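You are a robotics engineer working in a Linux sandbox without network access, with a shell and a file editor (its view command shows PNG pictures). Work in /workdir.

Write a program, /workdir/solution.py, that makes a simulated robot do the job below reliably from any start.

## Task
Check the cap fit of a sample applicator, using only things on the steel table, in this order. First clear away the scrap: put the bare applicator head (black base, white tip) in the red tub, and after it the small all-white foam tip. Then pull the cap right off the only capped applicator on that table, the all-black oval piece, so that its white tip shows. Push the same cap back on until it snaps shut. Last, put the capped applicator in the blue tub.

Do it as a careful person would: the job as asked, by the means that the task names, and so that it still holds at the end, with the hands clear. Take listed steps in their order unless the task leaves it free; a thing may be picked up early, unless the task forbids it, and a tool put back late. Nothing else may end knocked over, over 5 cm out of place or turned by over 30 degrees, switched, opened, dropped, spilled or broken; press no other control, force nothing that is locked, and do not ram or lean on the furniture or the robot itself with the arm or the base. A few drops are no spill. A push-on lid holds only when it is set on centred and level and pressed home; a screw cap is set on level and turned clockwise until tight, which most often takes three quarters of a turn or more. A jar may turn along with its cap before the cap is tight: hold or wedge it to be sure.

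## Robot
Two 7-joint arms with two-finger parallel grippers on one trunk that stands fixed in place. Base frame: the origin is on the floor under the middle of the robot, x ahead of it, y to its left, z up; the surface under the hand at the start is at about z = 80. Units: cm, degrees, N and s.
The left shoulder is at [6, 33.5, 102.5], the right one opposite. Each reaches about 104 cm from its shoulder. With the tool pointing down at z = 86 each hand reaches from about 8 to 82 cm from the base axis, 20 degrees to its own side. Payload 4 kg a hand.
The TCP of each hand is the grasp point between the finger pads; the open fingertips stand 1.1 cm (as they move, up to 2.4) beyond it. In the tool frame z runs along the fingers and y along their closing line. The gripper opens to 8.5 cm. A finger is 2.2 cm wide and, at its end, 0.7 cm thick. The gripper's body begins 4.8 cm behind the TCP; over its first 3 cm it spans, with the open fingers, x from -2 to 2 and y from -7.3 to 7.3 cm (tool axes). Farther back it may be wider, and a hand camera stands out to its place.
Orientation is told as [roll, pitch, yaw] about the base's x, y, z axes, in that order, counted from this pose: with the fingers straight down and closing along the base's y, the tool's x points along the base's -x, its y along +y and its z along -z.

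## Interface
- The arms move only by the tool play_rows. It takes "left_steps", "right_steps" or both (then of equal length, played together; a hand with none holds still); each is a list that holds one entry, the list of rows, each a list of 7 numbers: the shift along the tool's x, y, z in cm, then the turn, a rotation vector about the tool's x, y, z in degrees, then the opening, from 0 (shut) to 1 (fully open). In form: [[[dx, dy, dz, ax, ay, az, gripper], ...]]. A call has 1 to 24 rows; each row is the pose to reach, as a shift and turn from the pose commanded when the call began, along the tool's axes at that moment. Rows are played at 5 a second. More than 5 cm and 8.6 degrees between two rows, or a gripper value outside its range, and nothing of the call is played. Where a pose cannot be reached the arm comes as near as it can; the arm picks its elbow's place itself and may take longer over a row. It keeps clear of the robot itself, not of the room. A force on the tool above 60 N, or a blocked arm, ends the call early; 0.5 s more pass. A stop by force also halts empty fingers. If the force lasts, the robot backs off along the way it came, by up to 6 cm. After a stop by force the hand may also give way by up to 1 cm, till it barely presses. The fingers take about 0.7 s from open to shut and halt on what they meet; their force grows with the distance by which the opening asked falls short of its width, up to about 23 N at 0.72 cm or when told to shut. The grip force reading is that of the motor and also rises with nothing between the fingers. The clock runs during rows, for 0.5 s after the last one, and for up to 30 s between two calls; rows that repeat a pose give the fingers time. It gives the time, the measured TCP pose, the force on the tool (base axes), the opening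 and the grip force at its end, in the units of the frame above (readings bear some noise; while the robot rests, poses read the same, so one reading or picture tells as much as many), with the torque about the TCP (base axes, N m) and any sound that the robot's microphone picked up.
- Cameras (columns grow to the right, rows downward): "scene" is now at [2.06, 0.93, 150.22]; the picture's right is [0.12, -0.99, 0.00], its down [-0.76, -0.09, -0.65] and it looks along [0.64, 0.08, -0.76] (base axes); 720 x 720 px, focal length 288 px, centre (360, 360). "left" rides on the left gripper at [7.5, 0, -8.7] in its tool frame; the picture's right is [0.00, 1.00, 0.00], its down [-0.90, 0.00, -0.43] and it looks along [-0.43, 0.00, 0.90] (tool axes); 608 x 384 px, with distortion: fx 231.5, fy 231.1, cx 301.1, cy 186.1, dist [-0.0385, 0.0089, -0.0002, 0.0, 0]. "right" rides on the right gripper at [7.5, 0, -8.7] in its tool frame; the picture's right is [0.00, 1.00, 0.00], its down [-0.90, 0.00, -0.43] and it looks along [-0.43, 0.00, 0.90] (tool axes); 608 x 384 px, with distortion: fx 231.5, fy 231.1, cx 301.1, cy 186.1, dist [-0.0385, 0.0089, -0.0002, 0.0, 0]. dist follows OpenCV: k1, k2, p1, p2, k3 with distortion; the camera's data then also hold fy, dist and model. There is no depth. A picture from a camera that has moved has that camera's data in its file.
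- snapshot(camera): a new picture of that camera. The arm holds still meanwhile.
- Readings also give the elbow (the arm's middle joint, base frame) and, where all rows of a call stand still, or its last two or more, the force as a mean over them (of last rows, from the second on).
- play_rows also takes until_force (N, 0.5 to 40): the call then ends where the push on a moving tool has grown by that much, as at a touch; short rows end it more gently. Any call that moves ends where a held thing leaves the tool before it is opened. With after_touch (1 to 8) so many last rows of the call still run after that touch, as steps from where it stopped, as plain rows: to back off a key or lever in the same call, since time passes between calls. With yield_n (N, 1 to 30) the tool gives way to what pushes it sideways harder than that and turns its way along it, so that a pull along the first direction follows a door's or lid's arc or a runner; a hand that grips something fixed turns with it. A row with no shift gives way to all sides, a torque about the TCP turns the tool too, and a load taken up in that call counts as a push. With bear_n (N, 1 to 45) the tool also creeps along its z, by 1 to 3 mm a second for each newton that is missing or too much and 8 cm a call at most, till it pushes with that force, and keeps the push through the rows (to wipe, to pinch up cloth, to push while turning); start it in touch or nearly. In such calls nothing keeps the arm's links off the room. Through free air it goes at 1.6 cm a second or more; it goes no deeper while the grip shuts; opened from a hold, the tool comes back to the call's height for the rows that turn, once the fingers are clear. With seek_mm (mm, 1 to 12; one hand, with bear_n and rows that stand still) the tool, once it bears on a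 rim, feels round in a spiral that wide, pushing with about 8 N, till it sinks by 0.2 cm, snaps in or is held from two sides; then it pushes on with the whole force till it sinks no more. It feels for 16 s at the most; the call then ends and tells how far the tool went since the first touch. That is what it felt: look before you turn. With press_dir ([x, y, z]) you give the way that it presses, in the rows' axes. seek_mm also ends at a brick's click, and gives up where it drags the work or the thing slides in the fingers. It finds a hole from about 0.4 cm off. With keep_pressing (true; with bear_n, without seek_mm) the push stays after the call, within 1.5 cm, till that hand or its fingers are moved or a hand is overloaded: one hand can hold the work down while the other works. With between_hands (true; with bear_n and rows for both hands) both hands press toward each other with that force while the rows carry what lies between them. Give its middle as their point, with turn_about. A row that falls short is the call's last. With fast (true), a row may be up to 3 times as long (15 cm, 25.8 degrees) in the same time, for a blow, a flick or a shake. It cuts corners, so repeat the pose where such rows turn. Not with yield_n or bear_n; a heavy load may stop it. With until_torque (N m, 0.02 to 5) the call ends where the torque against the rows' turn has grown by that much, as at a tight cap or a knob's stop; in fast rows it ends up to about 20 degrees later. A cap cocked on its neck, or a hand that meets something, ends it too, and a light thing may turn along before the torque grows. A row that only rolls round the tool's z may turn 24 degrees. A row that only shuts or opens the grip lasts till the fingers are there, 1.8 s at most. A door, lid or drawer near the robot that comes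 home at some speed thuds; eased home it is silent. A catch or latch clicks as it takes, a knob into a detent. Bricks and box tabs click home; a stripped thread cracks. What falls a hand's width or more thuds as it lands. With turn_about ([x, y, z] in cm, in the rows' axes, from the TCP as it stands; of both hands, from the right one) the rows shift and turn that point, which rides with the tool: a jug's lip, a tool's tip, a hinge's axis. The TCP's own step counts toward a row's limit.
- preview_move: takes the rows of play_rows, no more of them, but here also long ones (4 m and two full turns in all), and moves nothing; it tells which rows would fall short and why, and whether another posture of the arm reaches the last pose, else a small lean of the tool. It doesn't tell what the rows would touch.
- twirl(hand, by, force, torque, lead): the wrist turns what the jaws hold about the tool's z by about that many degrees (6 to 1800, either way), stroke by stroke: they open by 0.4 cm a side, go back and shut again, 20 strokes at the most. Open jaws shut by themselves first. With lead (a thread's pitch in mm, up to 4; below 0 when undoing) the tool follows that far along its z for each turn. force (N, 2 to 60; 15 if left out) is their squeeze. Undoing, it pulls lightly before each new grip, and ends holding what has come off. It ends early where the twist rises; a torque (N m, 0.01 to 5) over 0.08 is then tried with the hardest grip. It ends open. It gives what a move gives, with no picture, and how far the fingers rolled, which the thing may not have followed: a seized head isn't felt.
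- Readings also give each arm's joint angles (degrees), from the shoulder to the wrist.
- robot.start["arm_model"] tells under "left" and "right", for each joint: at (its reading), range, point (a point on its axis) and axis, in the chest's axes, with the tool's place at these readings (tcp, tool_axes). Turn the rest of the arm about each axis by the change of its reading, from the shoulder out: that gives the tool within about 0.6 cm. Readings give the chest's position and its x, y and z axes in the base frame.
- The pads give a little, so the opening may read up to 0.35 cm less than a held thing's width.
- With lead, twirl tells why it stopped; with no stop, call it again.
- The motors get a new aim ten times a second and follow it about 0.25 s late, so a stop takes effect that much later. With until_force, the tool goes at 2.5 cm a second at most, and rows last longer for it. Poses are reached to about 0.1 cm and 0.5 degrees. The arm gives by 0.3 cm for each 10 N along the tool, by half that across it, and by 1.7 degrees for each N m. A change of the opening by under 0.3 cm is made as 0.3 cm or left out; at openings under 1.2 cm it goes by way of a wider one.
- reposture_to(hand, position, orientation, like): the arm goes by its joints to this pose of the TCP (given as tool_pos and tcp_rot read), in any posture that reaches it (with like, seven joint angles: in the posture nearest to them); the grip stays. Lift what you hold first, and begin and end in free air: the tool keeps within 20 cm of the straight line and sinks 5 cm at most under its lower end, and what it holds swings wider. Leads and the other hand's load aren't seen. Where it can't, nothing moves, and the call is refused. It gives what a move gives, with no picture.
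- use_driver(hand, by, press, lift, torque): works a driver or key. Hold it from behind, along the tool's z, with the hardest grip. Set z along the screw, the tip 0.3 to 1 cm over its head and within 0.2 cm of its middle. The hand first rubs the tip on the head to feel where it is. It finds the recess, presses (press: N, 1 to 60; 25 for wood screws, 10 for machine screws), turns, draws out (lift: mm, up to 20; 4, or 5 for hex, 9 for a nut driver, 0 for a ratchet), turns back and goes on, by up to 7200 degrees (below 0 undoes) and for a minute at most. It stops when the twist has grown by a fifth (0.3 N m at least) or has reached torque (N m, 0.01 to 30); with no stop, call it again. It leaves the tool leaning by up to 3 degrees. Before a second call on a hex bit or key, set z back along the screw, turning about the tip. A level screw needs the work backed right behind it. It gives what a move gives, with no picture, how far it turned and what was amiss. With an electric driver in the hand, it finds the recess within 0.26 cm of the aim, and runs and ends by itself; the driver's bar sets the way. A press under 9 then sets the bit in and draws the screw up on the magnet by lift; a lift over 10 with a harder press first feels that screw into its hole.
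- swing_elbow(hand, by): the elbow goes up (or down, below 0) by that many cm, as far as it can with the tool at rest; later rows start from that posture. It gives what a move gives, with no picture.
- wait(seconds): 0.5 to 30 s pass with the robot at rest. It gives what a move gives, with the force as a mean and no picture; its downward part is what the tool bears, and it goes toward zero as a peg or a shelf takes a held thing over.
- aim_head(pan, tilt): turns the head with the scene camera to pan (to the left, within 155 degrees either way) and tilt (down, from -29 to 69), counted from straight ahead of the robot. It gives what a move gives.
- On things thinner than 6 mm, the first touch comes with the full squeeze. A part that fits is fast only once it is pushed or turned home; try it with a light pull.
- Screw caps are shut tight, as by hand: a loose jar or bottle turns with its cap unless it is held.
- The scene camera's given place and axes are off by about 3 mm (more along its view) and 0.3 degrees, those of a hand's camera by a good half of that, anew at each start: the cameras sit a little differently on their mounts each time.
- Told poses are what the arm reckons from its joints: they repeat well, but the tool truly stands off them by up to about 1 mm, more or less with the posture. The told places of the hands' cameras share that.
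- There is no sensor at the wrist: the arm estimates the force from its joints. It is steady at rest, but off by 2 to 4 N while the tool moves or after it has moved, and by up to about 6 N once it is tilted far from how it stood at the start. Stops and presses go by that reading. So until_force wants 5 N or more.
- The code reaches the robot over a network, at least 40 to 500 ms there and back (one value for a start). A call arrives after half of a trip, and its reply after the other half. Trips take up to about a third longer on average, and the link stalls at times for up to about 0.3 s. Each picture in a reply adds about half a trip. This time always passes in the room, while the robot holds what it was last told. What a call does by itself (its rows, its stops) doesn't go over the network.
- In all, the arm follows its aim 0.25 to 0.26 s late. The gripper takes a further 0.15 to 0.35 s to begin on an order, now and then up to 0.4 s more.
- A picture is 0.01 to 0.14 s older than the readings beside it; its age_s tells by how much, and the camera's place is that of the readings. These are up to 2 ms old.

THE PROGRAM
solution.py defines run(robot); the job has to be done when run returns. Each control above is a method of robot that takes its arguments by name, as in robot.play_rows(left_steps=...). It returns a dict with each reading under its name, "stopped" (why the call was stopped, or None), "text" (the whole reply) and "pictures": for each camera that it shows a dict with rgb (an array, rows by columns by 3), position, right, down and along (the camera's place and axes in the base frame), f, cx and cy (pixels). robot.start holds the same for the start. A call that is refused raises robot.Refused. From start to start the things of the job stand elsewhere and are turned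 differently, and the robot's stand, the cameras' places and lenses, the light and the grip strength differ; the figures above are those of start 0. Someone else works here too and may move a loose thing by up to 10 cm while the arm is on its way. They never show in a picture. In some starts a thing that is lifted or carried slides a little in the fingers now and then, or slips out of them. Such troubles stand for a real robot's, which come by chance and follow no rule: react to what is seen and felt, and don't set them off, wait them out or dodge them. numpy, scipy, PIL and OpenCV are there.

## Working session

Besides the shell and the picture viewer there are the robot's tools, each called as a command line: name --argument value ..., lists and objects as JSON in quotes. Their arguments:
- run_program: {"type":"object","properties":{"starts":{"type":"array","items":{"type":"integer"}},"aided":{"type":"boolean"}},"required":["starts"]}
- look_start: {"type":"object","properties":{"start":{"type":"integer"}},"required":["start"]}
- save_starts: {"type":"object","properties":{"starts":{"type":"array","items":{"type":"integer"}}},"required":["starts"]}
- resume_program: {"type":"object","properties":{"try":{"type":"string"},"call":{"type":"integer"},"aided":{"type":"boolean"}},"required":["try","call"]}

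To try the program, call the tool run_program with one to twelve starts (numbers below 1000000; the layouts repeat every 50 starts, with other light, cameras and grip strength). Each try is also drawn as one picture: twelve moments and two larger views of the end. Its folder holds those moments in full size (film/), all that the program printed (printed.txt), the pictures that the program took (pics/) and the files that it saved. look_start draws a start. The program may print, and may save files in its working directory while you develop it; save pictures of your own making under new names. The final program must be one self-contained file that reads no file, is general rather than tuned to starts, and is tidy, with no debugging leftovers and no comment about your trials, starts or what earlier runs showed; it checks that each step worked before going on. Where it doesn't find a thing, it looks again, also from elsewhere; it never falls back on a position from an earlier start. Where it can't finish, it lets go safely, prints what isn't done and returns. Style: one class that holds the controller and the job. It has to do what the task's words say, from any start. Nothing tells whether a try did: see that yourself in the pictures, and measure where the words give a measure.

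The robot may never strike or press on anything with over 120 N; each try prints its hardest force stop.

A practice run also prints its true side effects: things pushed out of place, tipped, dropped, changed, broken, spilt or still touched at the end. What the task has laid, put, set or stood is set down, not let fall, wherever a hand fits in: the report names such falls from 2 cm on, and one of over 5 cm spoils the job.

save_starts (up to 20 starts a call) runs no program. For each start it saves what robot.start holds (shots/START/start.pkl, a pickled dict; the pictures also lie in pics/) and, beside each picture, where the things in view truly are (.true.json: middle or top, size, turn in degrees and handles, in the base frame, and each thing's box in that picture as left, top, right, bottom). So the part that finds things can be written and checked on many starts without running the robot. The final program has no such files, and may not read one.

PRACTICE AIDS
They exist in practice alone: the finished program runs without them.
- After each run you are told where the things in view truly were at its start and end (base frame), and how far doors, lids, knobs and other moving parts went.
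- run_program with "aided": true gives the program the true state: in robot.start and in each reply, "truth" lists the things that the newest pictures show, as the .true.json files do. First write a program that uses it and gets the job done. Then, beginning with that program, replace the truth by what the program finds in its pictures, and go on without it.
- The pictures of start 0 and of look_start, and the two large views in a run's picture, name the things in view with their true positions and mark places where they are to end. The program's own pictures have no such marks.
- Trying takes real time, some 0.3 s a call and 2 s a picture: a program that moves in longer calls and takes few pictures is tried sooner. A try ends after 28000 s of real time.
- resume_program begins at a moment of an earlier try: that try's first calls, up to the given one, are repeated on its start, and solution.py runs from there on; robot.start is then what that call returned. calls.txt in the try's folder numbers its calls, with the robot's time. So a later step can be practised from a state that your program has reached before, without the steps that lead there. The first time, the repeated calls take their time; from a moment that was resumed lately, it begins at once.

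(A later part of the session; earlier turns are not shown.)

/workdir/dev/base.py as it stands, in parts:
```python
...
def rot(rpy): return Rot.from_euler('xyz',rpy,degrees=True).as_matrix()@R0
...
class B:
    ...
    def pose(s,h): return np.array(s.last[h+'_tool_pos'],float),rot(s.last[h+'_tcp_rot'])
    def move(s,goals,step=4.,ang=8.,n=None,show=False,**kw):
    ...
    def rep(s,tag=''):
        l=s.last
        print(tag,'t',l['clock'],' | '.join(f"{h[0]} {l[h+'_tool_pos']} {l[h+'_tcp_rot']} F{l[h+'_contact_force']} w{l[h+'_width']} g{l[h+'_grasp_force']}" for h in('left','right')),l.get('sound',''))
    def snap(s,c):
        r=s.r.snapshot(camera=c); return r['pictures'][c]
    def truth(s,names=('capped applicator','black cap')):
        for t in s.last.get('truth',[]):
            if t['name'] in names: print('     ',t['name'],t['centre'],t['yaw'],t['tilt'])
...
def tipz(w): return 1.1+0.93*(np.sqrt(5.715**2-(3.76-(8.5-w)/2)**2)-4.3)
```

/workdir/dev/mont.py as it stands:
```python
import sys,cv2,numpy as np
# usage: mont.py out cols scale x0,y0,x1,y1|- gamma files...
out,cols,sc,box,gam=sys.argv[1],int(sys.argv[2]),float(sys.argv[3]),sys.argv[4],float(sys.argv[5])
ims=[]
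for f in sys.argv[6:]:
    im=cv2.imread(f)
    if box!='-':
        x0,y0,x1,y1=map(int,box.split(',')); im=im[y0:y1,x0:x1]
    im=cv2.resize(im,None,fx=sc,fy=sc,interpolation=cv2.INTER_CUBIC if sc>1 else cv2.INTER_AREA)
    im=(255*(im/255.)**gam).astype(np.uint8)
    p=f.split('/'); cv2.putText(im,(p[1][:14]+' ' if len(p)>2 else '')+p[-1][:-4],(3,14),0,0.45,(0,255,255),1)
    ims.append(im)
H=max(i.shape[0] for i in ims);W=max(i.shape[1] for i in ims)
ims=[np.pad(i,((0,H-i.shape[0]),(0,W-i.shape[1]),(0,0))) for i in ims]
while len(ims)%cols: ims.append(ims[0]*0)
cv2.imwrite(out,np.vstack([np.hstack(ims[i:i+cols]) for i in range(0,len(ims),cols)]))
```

View /workdir/view/a.png

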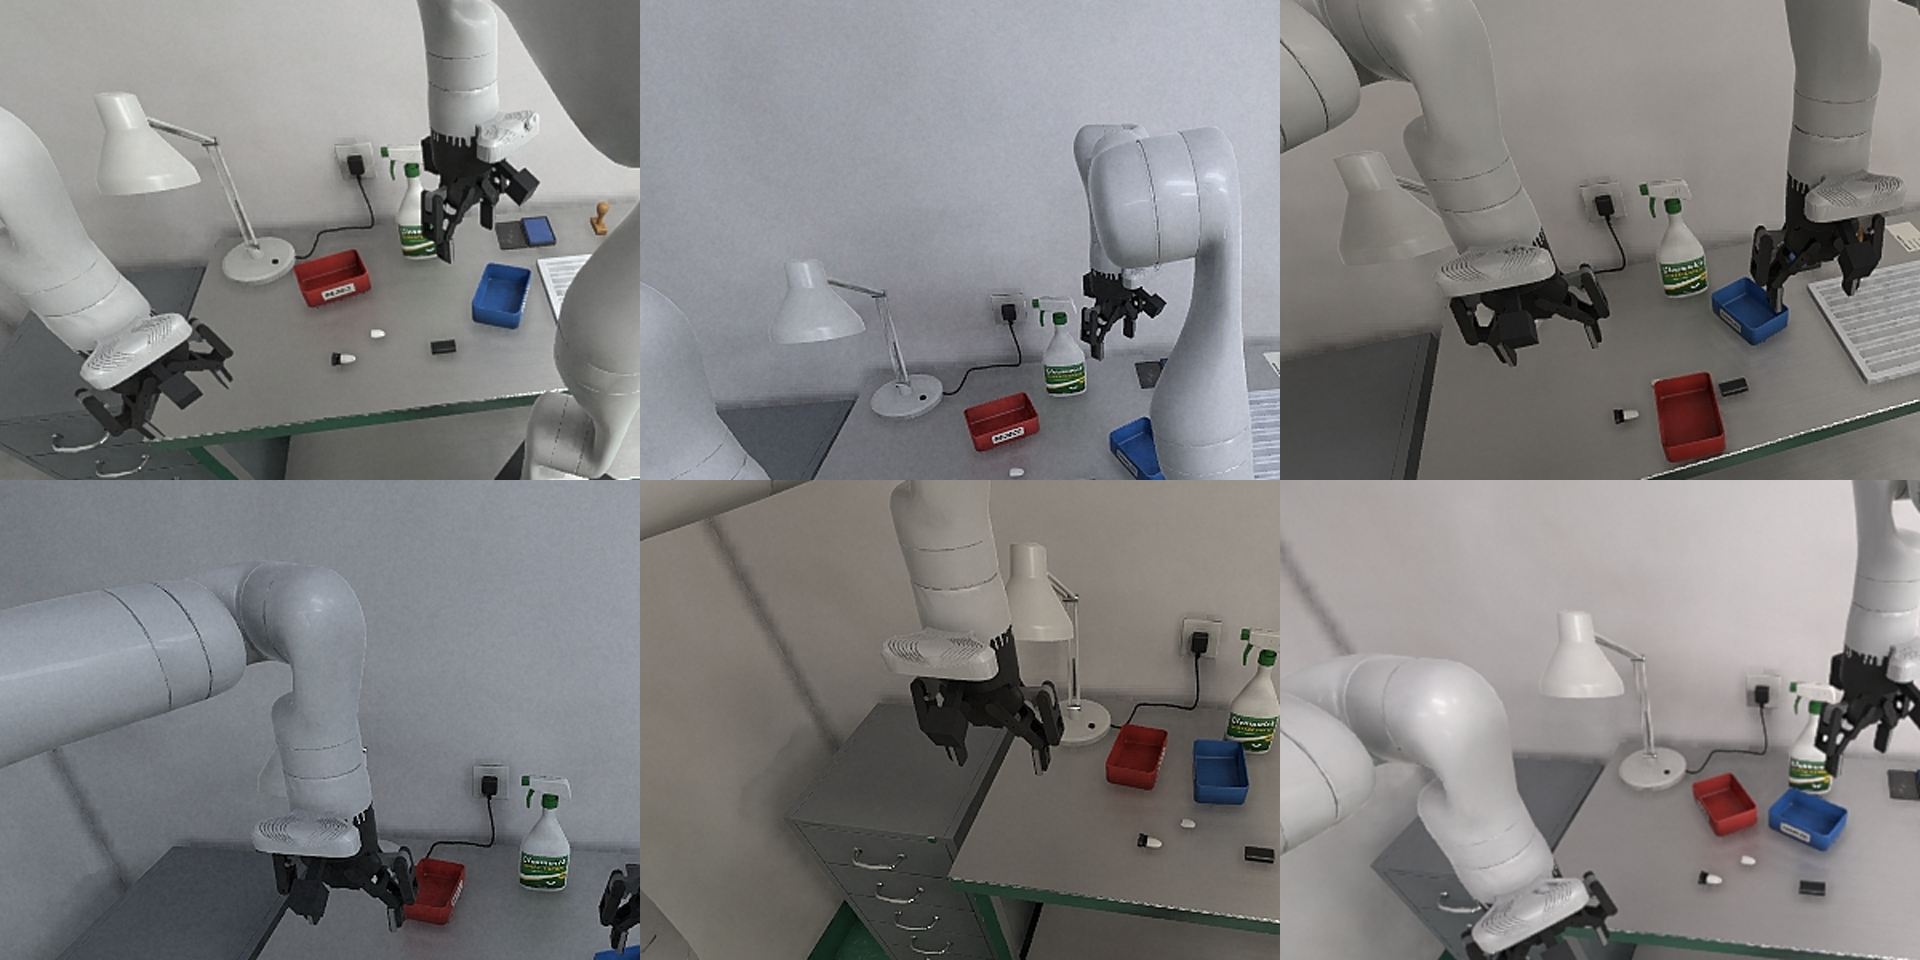

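```bash
cd /workdir; cat > dev/e4.py <<'E'
def run(robot):
    b=B(robot)
    b.g={'left':0,'right':0}
    pl,Rl=b.cmd['left']; a=-Rl[:,2]; pl=pl-a*5.5
    pr,Rr=b.cmd['right']
    def heard(): return b.last.get('heard','')
    def trial(dx,dy,rx=0,ry=0,rz=0):
        Q=Rl@Rot.from_rotvec([rx,ry,rz],degrees=True).as_matrix()
        c=pl+Rl[:,2]*2.6
        p=c+Rl@[dx,dy,0]-Q[:,2]*2.6
        b.move({'left':(p+a*4.5,Q,0.0)},step=1)
        out=[]
        for d in (1.3,0.3,-0.5,-1.3,-2.0,-2.4):
            b.move({'left':(p+a*d,Q,0.0)},step=0.3)
            gap=(b.pose('left')[0]-b.pose('right')[0]-(pl-pr))@a
            out.append(f"{d}: gap {gap:.2f} F {-np.dot(b.last['right_contact_force'],a):.1f} {heard()}")
            if heard() or (gap>0.45 and -np.dot(b.last['right_contact_force'],a)>7): break
        print((dx,dy,rx,ry,rz),' | '.join(out),b.last['left_width'],b.last['right_width'])
        b.move({'left':(p+a*5.5,Q,0.0)},step=0.3); print('   back',heard())
        b.move({'left':(pl+a*5.5,Rl,0.0)},step=1); b.snap('right'); b.truth()
    for t in [(0.1,0),(0,0.1),(0.2,0),(0,-0.2),(-0.3,0),(0,0.3),(0,0,4,0,0),(0,0,0,4,0),(0,0,0,0,5),(0,0,0,0,10),(0,0,0,-8,0),(0,0,-8,0,0)]:
        trial(*t)
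E
cat dev/base.py dev/e4.py > solution.py
```

```text
(no output)
```

resume_program --try "005_start0" --call 32 --aided true

```text
start 0: the program ran to its end; ended at 237 s after 110 calls; force stops 0; side effects: heap piece is still touched; heap piece/cap is still touched; picture: runs/007_start0/film.png
truly, at the start (base frame, cm): applicator head middle [57.0, 9.8, 80.7], turned 0.0 degrees; reject tub middle [81.6, 12.8, 82.5], turned 57.0 degrees; spare white tip middle [63.0, 3.0, 80.6], turned 0.0 degrees; capped applicator middle [57.0, -10.2, 80.9], turned 0.0 degrees; sample tub middle [73.4, -13.9, 82.5], turned 38.0 degrees; black cap middle [57.0, -10.9, 80.9], turned 0.0 degrees
truly, at the end (base frame, cm): applicator head middle [57.0, 9.8, 80.7], turned 0.0 degrees; reject tub middle [81.6, 12.8, 82.5], turned 57.0 degrees; spare white tip middle [63.0, 3.0, 80.6], turned 0.0 degrees; capped applicator middle [55.0, -3.3, 88.4], turned 2.0 degrees; sample tub middle [73.4, -13.9, 82.5], turned 38.0 degrees; black cap middle [55.0, -7.7, 83.8], turned 0.0 degrees; spray bottle middle [89.6, -8.0, 93.5], turned -90.0 degrees; spray bottle trigger middle [89.6, -4.3, 102.5], turned to -0.0 degrees (shut 0.0, open 20.0)
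truly, parts that move: spray bottle trigger turns from 0 (shut) to 20 (open) degrees: -0 at the start, -0 to -0 on the way, -0 at the end
p -0.07 F 16.0 snap 1.84 3.08
   back 
      capped applicator [55.0, -3.3, 88.1] 0.0 135
      black cap [55.0, -7.7, 83.8] 0.0 135
(0.2, 0, 0, 0, 0) 1.3: gap 1.30 F -0.8  | 0.3: gap 0.83 F 3.5  | -0.5: gap 0.69 F 8.8  1.84 3.08
   back 
      capped applicator [54.8, -3.3, 88.2] -3.0 134
      black cap [55.0, -7.7, 83.8] 0.0 135
(0, -0.2, 0, 0, 0) 1.3: gap 1.31 F -0.1  | 0.3: gap 0.56 F 1.9  | -0.5: gap 0.12 F 5.2  | -1.3: gap 0.04 F 10.7  | -2.0: gap -0.08 F 14.7 snap 1.84 3.08
   back 
      capped applicator [54.9, -3.3, 88.2] 0.0 136
      black cap [55.0, -7.7, 83.8] 0.0 135
(-0.3, 0, 0, 0, 0) 1.3: gap 1.27 F -0.8  | 0.3: gap 0.81 F 3.3  | -0.5: gap 0.78 F 9.9  1.84 3.08
   back 
      capped applicator [54.9, -3.3, 88.2] 0.0 136
      black cap [55.0, -7.7, 83.8] 0.0 135
(0, 0.3, 0, 0, 0) 1.3: gap 1.31 F -0.6  | 0.3: gap 0.64 F 4.1  | -0.5: gap 0.03 F 4.7  | -1.3: gap 0.01 F 11.0  | -2.0: gap -0.09 F 15.8 snap 1.84 3.08
   back 
      capped applicator [55.0, -3.3, 88.3] 0.0 134
      black cap [55.0, -7.7, 83.8] 0.0 135
(0, 0, 4, 0, 0) 1.3: gap 1.29 F -1.1  | 0.3: gap 0.29 F -0.7  | -0.5: gap 0.07 F 3.3  | -1.3: gap 0.02 F 9.3  | -2.0: gap -0.14 F 14.4 snap 1.84 3.08
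   back 
      capped applicator [55.0, -3.2, 88.2] 0.0 136
      black cap [55.0, -7.7, 83.8] 0.0 135
(0, 0, 0, 4, 0) 1.3: gap 1.22 F -0.9  | 0.3: gap 0.21 F -1.1  | -0.5: gap 0.02 F 3.6  | -1.3: gap -0.03 F 9.1  | -2.0: gap -0.17 F 14.1 snap 1.84 3.08
   back 
      capped applicator [55.1, -3.1, 88.3] 3.0 135
      black cap [55.0, -7.7, 83.8] 0.0 135
(0, 0, 0, 0, 5) 1.3: gap 1.31 F -1.3  | 0.3: gap 0.64 F 1.7  | -0.5: gap 0.61 F 7.4  1.84 3.08
   back 
      capped applicator [55.1, -3.2, 88.2] 2.0 135
      black cap [55.0, -7.7, 83.8] 0.0 135
(0, 0, 0, 0, 10) 1.3: gap 1.22 F -0.5  | 0.3: gap 0.66 F 2.9  | -0.5: gap 0.65 F 8.6  1.84 3.08
   back 
      capped applicator [55.1, -3.3, 88.2] 3.0 135
      black cap [55.0, -7.7, 83.8] 0.0 135
(0, 0, 0, -8, 0) 1.3: gap 1.22 F -1.3  | 0.3: gap 0.42 F 0.2  | -0.5: gap 0.35 F 6.4  | -1.3: gap 0.19 F 12.1  | -2.0: gap 0.17 F 17.5  | -2.4: gap 0.19 F 21.3  1.84 3.08
   back 
      capped applicator [55.0, -3.3, 88.2] 2.0 134
      black cap [55.0, -7.7, 83.8] 0.0 135
(0, 0, -8, 0, 0) 1.3: gap 1.25 F -0.2  | 0.3: gap 0.61 F 3.2  | -0.5: gap 0.08 F 5.4  | -1.3: gap 0.03 F 11.0  | -2.0: gap -0.01 F 15.6  | -2.4: gap -0.06 F 18.7  1.88 3.08
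   back 
      capped applicator [55.0, -3.3, 88.4] 2.0 132
      black cap [55.0, -7.7, 83.8] 0.0 135
```

```bash
cd /workdir; cat runs/007_start0/printed.txt; P=runs/007_start0/pics; python3 dev/mont.py view/b.png 6 1.5 210,20,400,280 0.6 $P/*right.png
```

```text
(0.1, 0, 0, 0, 0) 1.3: gap 1.19 F -1.1  | 0.3: gap 0.30 F -1.1  | -0.5: gap 0.11 F 3.7  | -1.3: gap 0.09 F 9.9  | -2.0: gap -0.01 F 14.6 snap 1.84 3.08
   back 
      capped applicator [55.0, -3.3, 88.2] 0.0 135
      black cap [55.0, -7.7, 83.8] 0.0 135
(0, 0.1, 0, 0, 0) 1.3: gap 1.26 F -0.6  | 0.3: gap 0.27 F -0.7  | -0.5: gap 0.10 F 5.0  | -1.3: gap 0.08 F 10.7  | -2.0: gap -0.07 F 16.0 snap 1.84 3.08
   back 
      capped applicator [55.0, -3.3, 88.1] 0.0 135
      black cap [55.0, -7.7, 83.8] 0.0 135
(0.2, 0, 0, 0, 0) 1.3: gap 1.30 F -0.8  | 0.3: gap 0.83 F 3.5  | -0.5: gap 0.69 F 8.8  1.84 3.08
   back 
      capped applicator [54.8, -3.3, 88.2] -3.0 134
      black cap [55.0, -7.7, 83.8] 0.0 135
(0, -0.2, 0, 0, 0) 1.3: gap 1.31 F -0.1  | 0.3: gap 0.56 F 1.9  | -0.5: gap 0.12 F 5.2  | -1.3: gap 0.04 F 10.7  | -2.0: gap -0.08 F 14.7 snap 1.84 3.08
   back 
      capped applicator [54.9, -3.3, 88.2] 0.0 136
      black cap [55.0, -7.7, 83.8] 0.0 135
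(-0.3, 0, 0, 0, 0) 1.3: gap 1.27 F -0.8  | 0.3: gap 0.81 F 3.3  | -0.5: gap 0.78 F 9.9  1.84 3.08
   back 
      capped applicator [54.9, -3.3, 88.2] 0.0 136
      black cap [55.0, -7.7, 83.8] 0.0 135
(0, 0.3, 0, 0, 0) 1.3: gap 1.31 F -0.6  | 0.3: gap 0.64 F 4.1  | -0.5: gap 0.03 F 4.7  | -1.3: gap 0.01 F 11.0  | -2.0: gap -0.09 F 15.8 snap 1.84 3.08
   back 
      capped applicator [55.0, -3.3, 88.3] 0.0 134
      black cap [55.0, -7.7, 83.8] 0.0 135
(0, 0, 4, 0, 0) 1.3: gap 1.29 F -1.1  | 0.3: gap 0.29 F -0.7  | -0.5: gap 0.07 F 3.3  | -1.3: gap 0.02 F 9.3  | -2.0: gap -0.14 F 14.4 snap 1.84 3.08
   back 
      capped applicator [55.0, -3.2, 88.2] 0.0 136
      black cap [55.0, -7.7, 83.8] 0.0 135
(0, 0, 0, 4, 0) 1.3: gap 1.22 F -0.9  | 0.3: gap 0.21 F -1.1  | -0.5: gap 0.02 F 3.6  | -1.3: gap -0.03 F 9.1  | -2.0: gap -0.17 F 14.1 snap 1.84 3.08
   back 
      capped applicator [55.1, -3.1, 88.3] 3.0 135
      black cap [55.0, -7.7, 83.8] 0.0 135
(0, 0, 0, 0, 5) 1.3: gap 1.31 F -1.3  | 0.3: gap 0.64 F 1.7  | -0.5: gap 0.61 F 7.4  1.84 3.08
   back 
      capped applicator [55.1, -3.2, 88.2] 2.0 135
      black cap [55.0, -7.7, 83.8] 0.0 135
(0, 0, 0, 0, 10) 1.3: gap 1.22 F -0.5  | 0.3: gap 0.66 F 2.9  | -0.5: gap 0.65 F 8.6  1.84 3.08
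   back 
      capped applicator [55.1, -3.3, 88.2] 3.0 135
      black cap [55.0, -7.7, 83.8] 0.0 135
(0, 0, 0, -8, 0) 1.3: gap 1.22 F -1.3  | 0.3: gap 0.42 F 0.2  | -0.5: gap 0.35 F 6.4  | -1.3: gap 0.19 F 12.1  | -2.0: gap 0.17 F 17.5  | -2.4: gap 0.19 F 21.3  1.84 3.08
   back 
      capped applicator [55.0, -3.3, 88.2] 2.0 134
      black cap [55.0, -7.7, 83.8] 0.0 135
(0, 0, -8, 0, 0) 1.3: gap 1.25 F -0.2  | 0.3: gap 0.61 F 3.2  | -0.5: gap 0.08 F 5.4  | -1.3: gap 0.03 F 11.0  | -2.0: gap -0.01 F 15.6  | -2.4: gap -0.06 F 18.7  1.88 3.08
   back 
      capped applicator [55.0, -3.3, 88.4] 2.0 132
      black cap [55.0, -7.7, 83.8] 0.0 135
```

View /workdir/view/b.png

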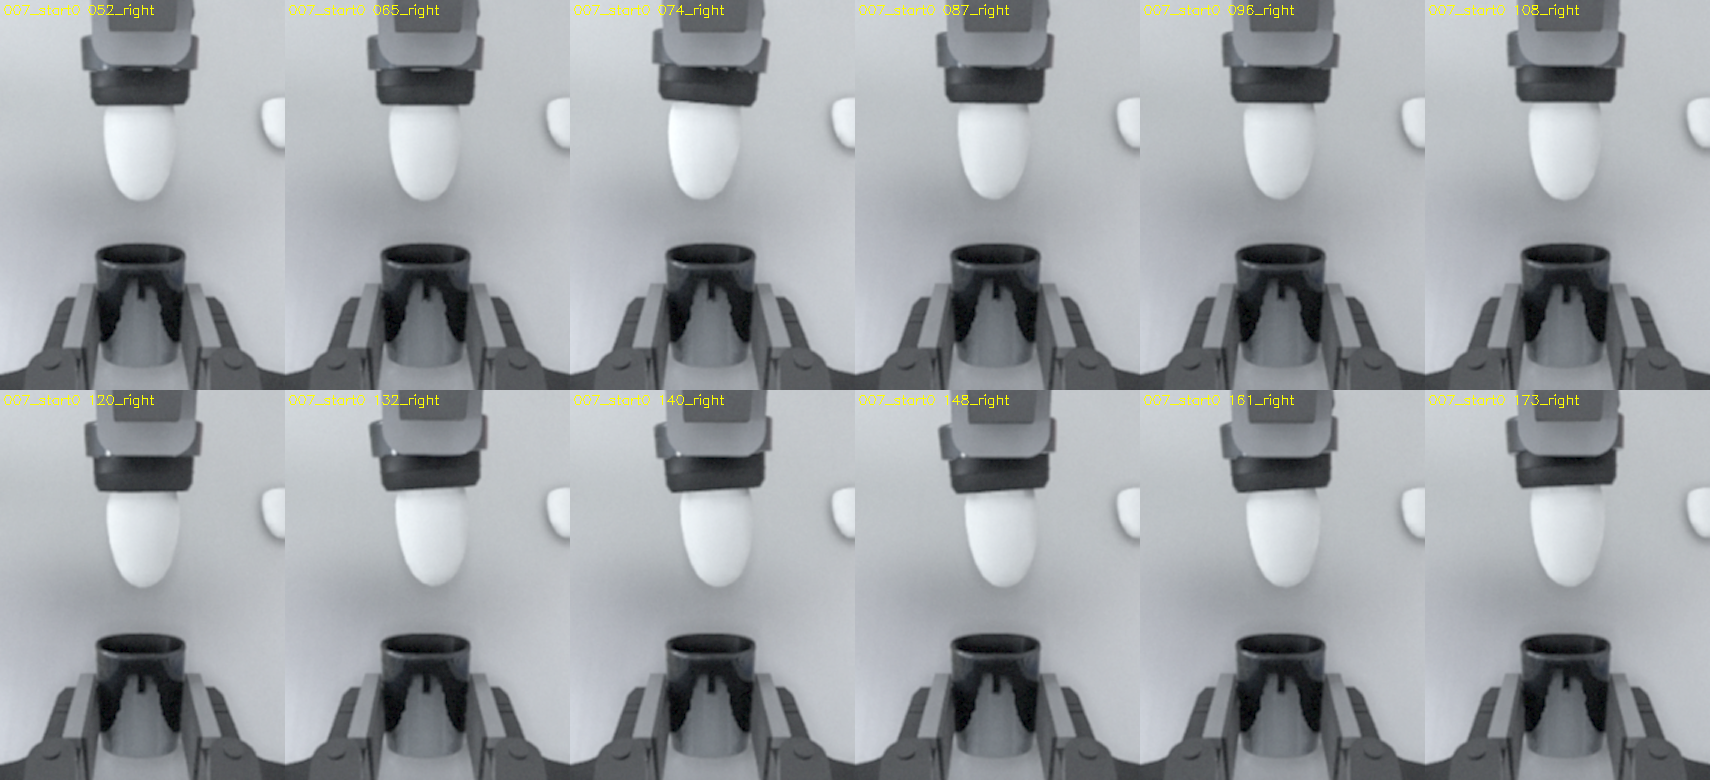

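```bash
cd /workdir; cat > dev/e5.py <<'E'
def run(robot):
    b=B(robot)
    p,R=b.cmd['right']
    for tot in (-270,90,-330,30,45,60):
        rows=[[0,0,0,*map(float,Rot.from_matrix(R.T@rot([0,0,tot*k/6])).as_rotvec(degrees=True)),1] for k in range(1,7)]
        print(tot,robot.preview_move(right_steps=[rows])['text'])
    def touch(h,xy,g,z0,R,tag):
        b.move({h:(np.array([*xy,z0+8]),R,g)})
        b.move({h:(np.array([*xy,z0]),R,g)})
        f0=b.last[h+'_contact_force'][2]
        for k in range(1,12):
            b.move({h:(np.array([*xy,z0-0.12*k]),R,g)})
            f=b.last[h+'_contact_force'][2]-f0
            if f>6: break
        print(tag,'w',b.last[h+'_width'],'z',b.last[h+'_tool_pos'][2],'cmd',round(z0-0.12*k,2),'f',round(f,1),'model',round(tipz(b.last[h+'_width']),2))
        b.move({h:(np.array([*xy,z0+8]),R,g)})
    for g,z in((0,82.9),(0.22,82.9),(0.4,82.8),(0.6,82.6),(1.0,81.6)):
        touch('right',(52,-22),g,z,rot([0,0,0]),'table')
    touch('right',(52,-22),0.4,83.0,rot([0,30,0]),'table lean 30')
    b.move({'right':(np.array([60,-14,93.]),rot([0,0,-142]),0.4)})
    touch('right',(73.4,-13.9),0.4,83.3,rot([0,15,-142]),'tub')
    b.snap('right')
    b.move({'right':(np.array([73.4,-13.9,96.]),rot([0,15,-142]),1.0)}); b.snap('right')
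    b.move({'right':(np.array([55,-22,100.]),rot([0,0,-90]),0.5),'left':(np.array([55,8,106.]),rot([-70,0,0]),1.0)}); b.rep(); b.snap('left')
    b.move({'right':(np.array([55,-22,100.]),rot([0,0,0]),0.5)}); b.rep(); b.snap('left')
    b.move({'right':(np.array([55,-22,100.]),rot([0,0,-90]),1.0)}); b.rep(); b.snap('left')
    b.move({'right':(np.array([30,-50,112.]),rot([0,0,-30]),1.0),'left':(np.array([30,40,112.]),rot([0,0,0]),1.0)}); b.rep(); b.snap('scene')
    robot.aim_head(pan=-110,tilt=45); b.snap('scene')
E
cat dev/base.py dev/e5.py > solution.py
```

```text
(no output)
```

run_program --starts '[0]' --aided true

```text
start 0: the program ran to its end; ended at 107 s after 91 calls; force stops 0; side effects: none; picture: runs/008_start0/film.png
truly, at the start (base frame, cm): applicator head middle [57.0, 9.8, 80.7], turned 0.0 degrees; reject tub middle [81.6, 12.8, 82.5], turned 57.0 degrees; spare white tip middle [63.0, 3.0, 80.6], turned 0.0 degrees; capped applicator middle [57.0, -10.2, 80.9], turned 0.0 degrees; sample tub middle [73.4, -13.9, 82.5], turned 38.0 degrees; black cap middle [57.0, -10.9, 80.9], turned 0.0 degrees
truly, at the end (base frame, cm): applicator head middle [57.0, 9.8, 80.7], turned 0.0 degrees; reject tub middle [81.6, 12.8, 82.5], turned 57.0 degrees; spare white tip middle [63.0, 3.0, 80.6], turned 0.0 degrees; capped applicator middle [57.0, -10.2, 80.9], turned 0.0 degrees; sample tub middle [73.4, -13.9, 82.5], turned 38.0 degrees
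truly, parts that move: spray bottle trigger turns from 0 (shut) to 20 (open) degrees: -0 at the start, -0 to -0 on the way, -0 at the end; inspection lamp switch slides from 0 (shut) to 2 (open) mm: -0 at the start, -0 to -0 on the way, -0 at the end
-270 right hand would fall short: row 5, 6 (row 5: joint 6, 7 at its end (1 is at the shoulder); short by 0.2 cm and 60.0 degrees; another posture of the arm reaches the last pose)
90 right hand would fall short: row 6 (row 6: joint 6, 7 at its end (1 is at the shoulder); short by 0.2 cm and 16.0 degrees; another posture of the arm reaches the last pose)
-330 right hand would fall short: row 4, 5, 6 (row 4: joint 6, 7 at its end (1 is at the shoulder); short by 0.2 cm and 65.0 degrees; another posture of the arm reaches the last pose)
30 every row is in reach
45 every row is in reach
60 every row is in reach
table w 0.0 z 82.37 cmd 82.06 f 7.5 model 2.4
table w 1.88 z 82.4 cmd 82.06 f 6.7 model 2.4
table w 3.4 z 82.28 cmd 81.96 f 6.2 model 2.3
table w 5.12 z 82.06 cmd 81.76 f 6.4 model 2.06
table w 8.56 z 81.04 cmd 80.76 f 7.0 model 1.08
table lean 30 w 3.44 z 82.51 cmd 82.16 f 7.6 model 2.29
tub w 3.44 z 82.89 cmd 82.34 f 7.3 model 2.29
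 t 91.2 l [55.02, 8.01, 106.08] [-70.1, -0.2, 0.1] F[0.6, 0.3, 0.9] w8.52 g0.2 | r [55.06, -22.01, 100.04] [0.2, 0.2, -90.0] F[-0.9, 0.5, -0.7] w4.32 g0.0 
 t 94.7 l [54.99, 8.02, 106.04] [-70.0, -0.2, 0.2] F[0.9, 0.5, 0.4] w8.52 g0.0 | r [55.1, -21.92, 99.99] [0.1, 0.0, 0.2] F[-0.6, 0.5, -0.4] w4.32 g0.0 
 t 98.5 l [54.99, 8.02, 106.04] [-70.0, -0.2, 0.2] F[1.2, 0.6, -0.6] w8.52 g0.1 | r [55.01, -21.96, 100.0] [-0.1, 0.0, -89.9] F[0.0, 0.9, 0.3] w8.52 g0.1 
 t 103.3 l [30.06, 40.05, 112.01] [-0.1, -0.1, -0.1] F[0.3, -3.9, 1.1] w8.52 g0.1 | r [30.02, -49.94, 111.97] [0.4, -0.3, -30.0] F[-0.3, 0.7, 0.3] w8.52 g0.2
```

```bash
cd /workdir; cat runs/008_start0/printed.txt; P=runs/008_start0/pics; python3 dev/mont.py view/a.png 3 1 - 0.8 $(ls $P/*.png | tail -n +4)
```

```text
-270 right hand would fall short: row 5, 6 (row 5: joint 6, 7 at its end (1 is at the shoulder); short by 0.2 cm and 60.0 degrees; another posture of the arm reaches the last pose)
90 right hand would fall short: row 6 (row 6: joint 6, 7 at its end (1 is at the shoulder); short by 0.2 cm and 16.0 degrees; another posture of the arm reaches the last pose)
-330 right hand would fall short: row 4, 5, 6 (row 4: joint 6, 7 at its end (1 is at the shoulder); short by 0.2 cm and 65.0 degrees; another posture of the arm reaches the last pose)
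30 every row is in reach
45 every row is in reach
60 every row is in reach
table w 0.0 z 82.37 cmd 82.06 f 7.5 model 2.4
table w 1.88 z 82.4 cmd 82.06 f 6.7 model 2.4
table w 3.4 z 82.28 cmd 81.96 f 6.2 model 2.3
table w 5.12 z 82.06 cmd 81.76 f 6.4 model 2.06
table w 8.56 z 81.04 cmd 80.76 f 7.0 model 1.08
table lean 30 w 3.44 z 82.51 cmd 82.16 f 7.6 model 2.29
tub w 3.44 z 82.89 cmd 82.34 f 7.3 model 2.29
 t 91.2 l [55.02, 8.01, 106.08] [-70.1, -0.2, 0.1] F[0.6, 0.3, 0.9] w8.52 g0.2 | r [55.06, -22.01, 100.04] [0.2, 0.2, -90.0] F[-0.9, 0.5, -0.7] w4.32 g0.0 
 t 94.7 l [54.99, 8.02, 106.04] [-70.0, -0.2, 0.2] F[0.9, 0.5, 0.4] w8.52 g0.0 | r [55.1, -21.92, 99.99] [0.1, 0.0, 0.2] F[-0.6, 0.5, -0.4] w4.32 g0.0 
 t 98.5 l [54.99, 8.02, 106.04] [-70.0, -0.2, 0.2] F[1.2, 0.6, -0.6] w8.52 g0.1 | r [55.01, -21.96, 100.0] [-0.1, 0.0, -89.9] F[0.0, 0.9, 0.3] w8.52 g0.1 
 t 103.3 l [30.06, 40.05, 112.01] [-0.1, -0.1, -0.1] F[0.3, -3.9, 1.1] w8.52 g0.1 | r [30.02, -49.94, 111.97] [0.4, -0.3, -30.0] F[-0.3, 0.7, 0.3] w8.52 g0.2 
```

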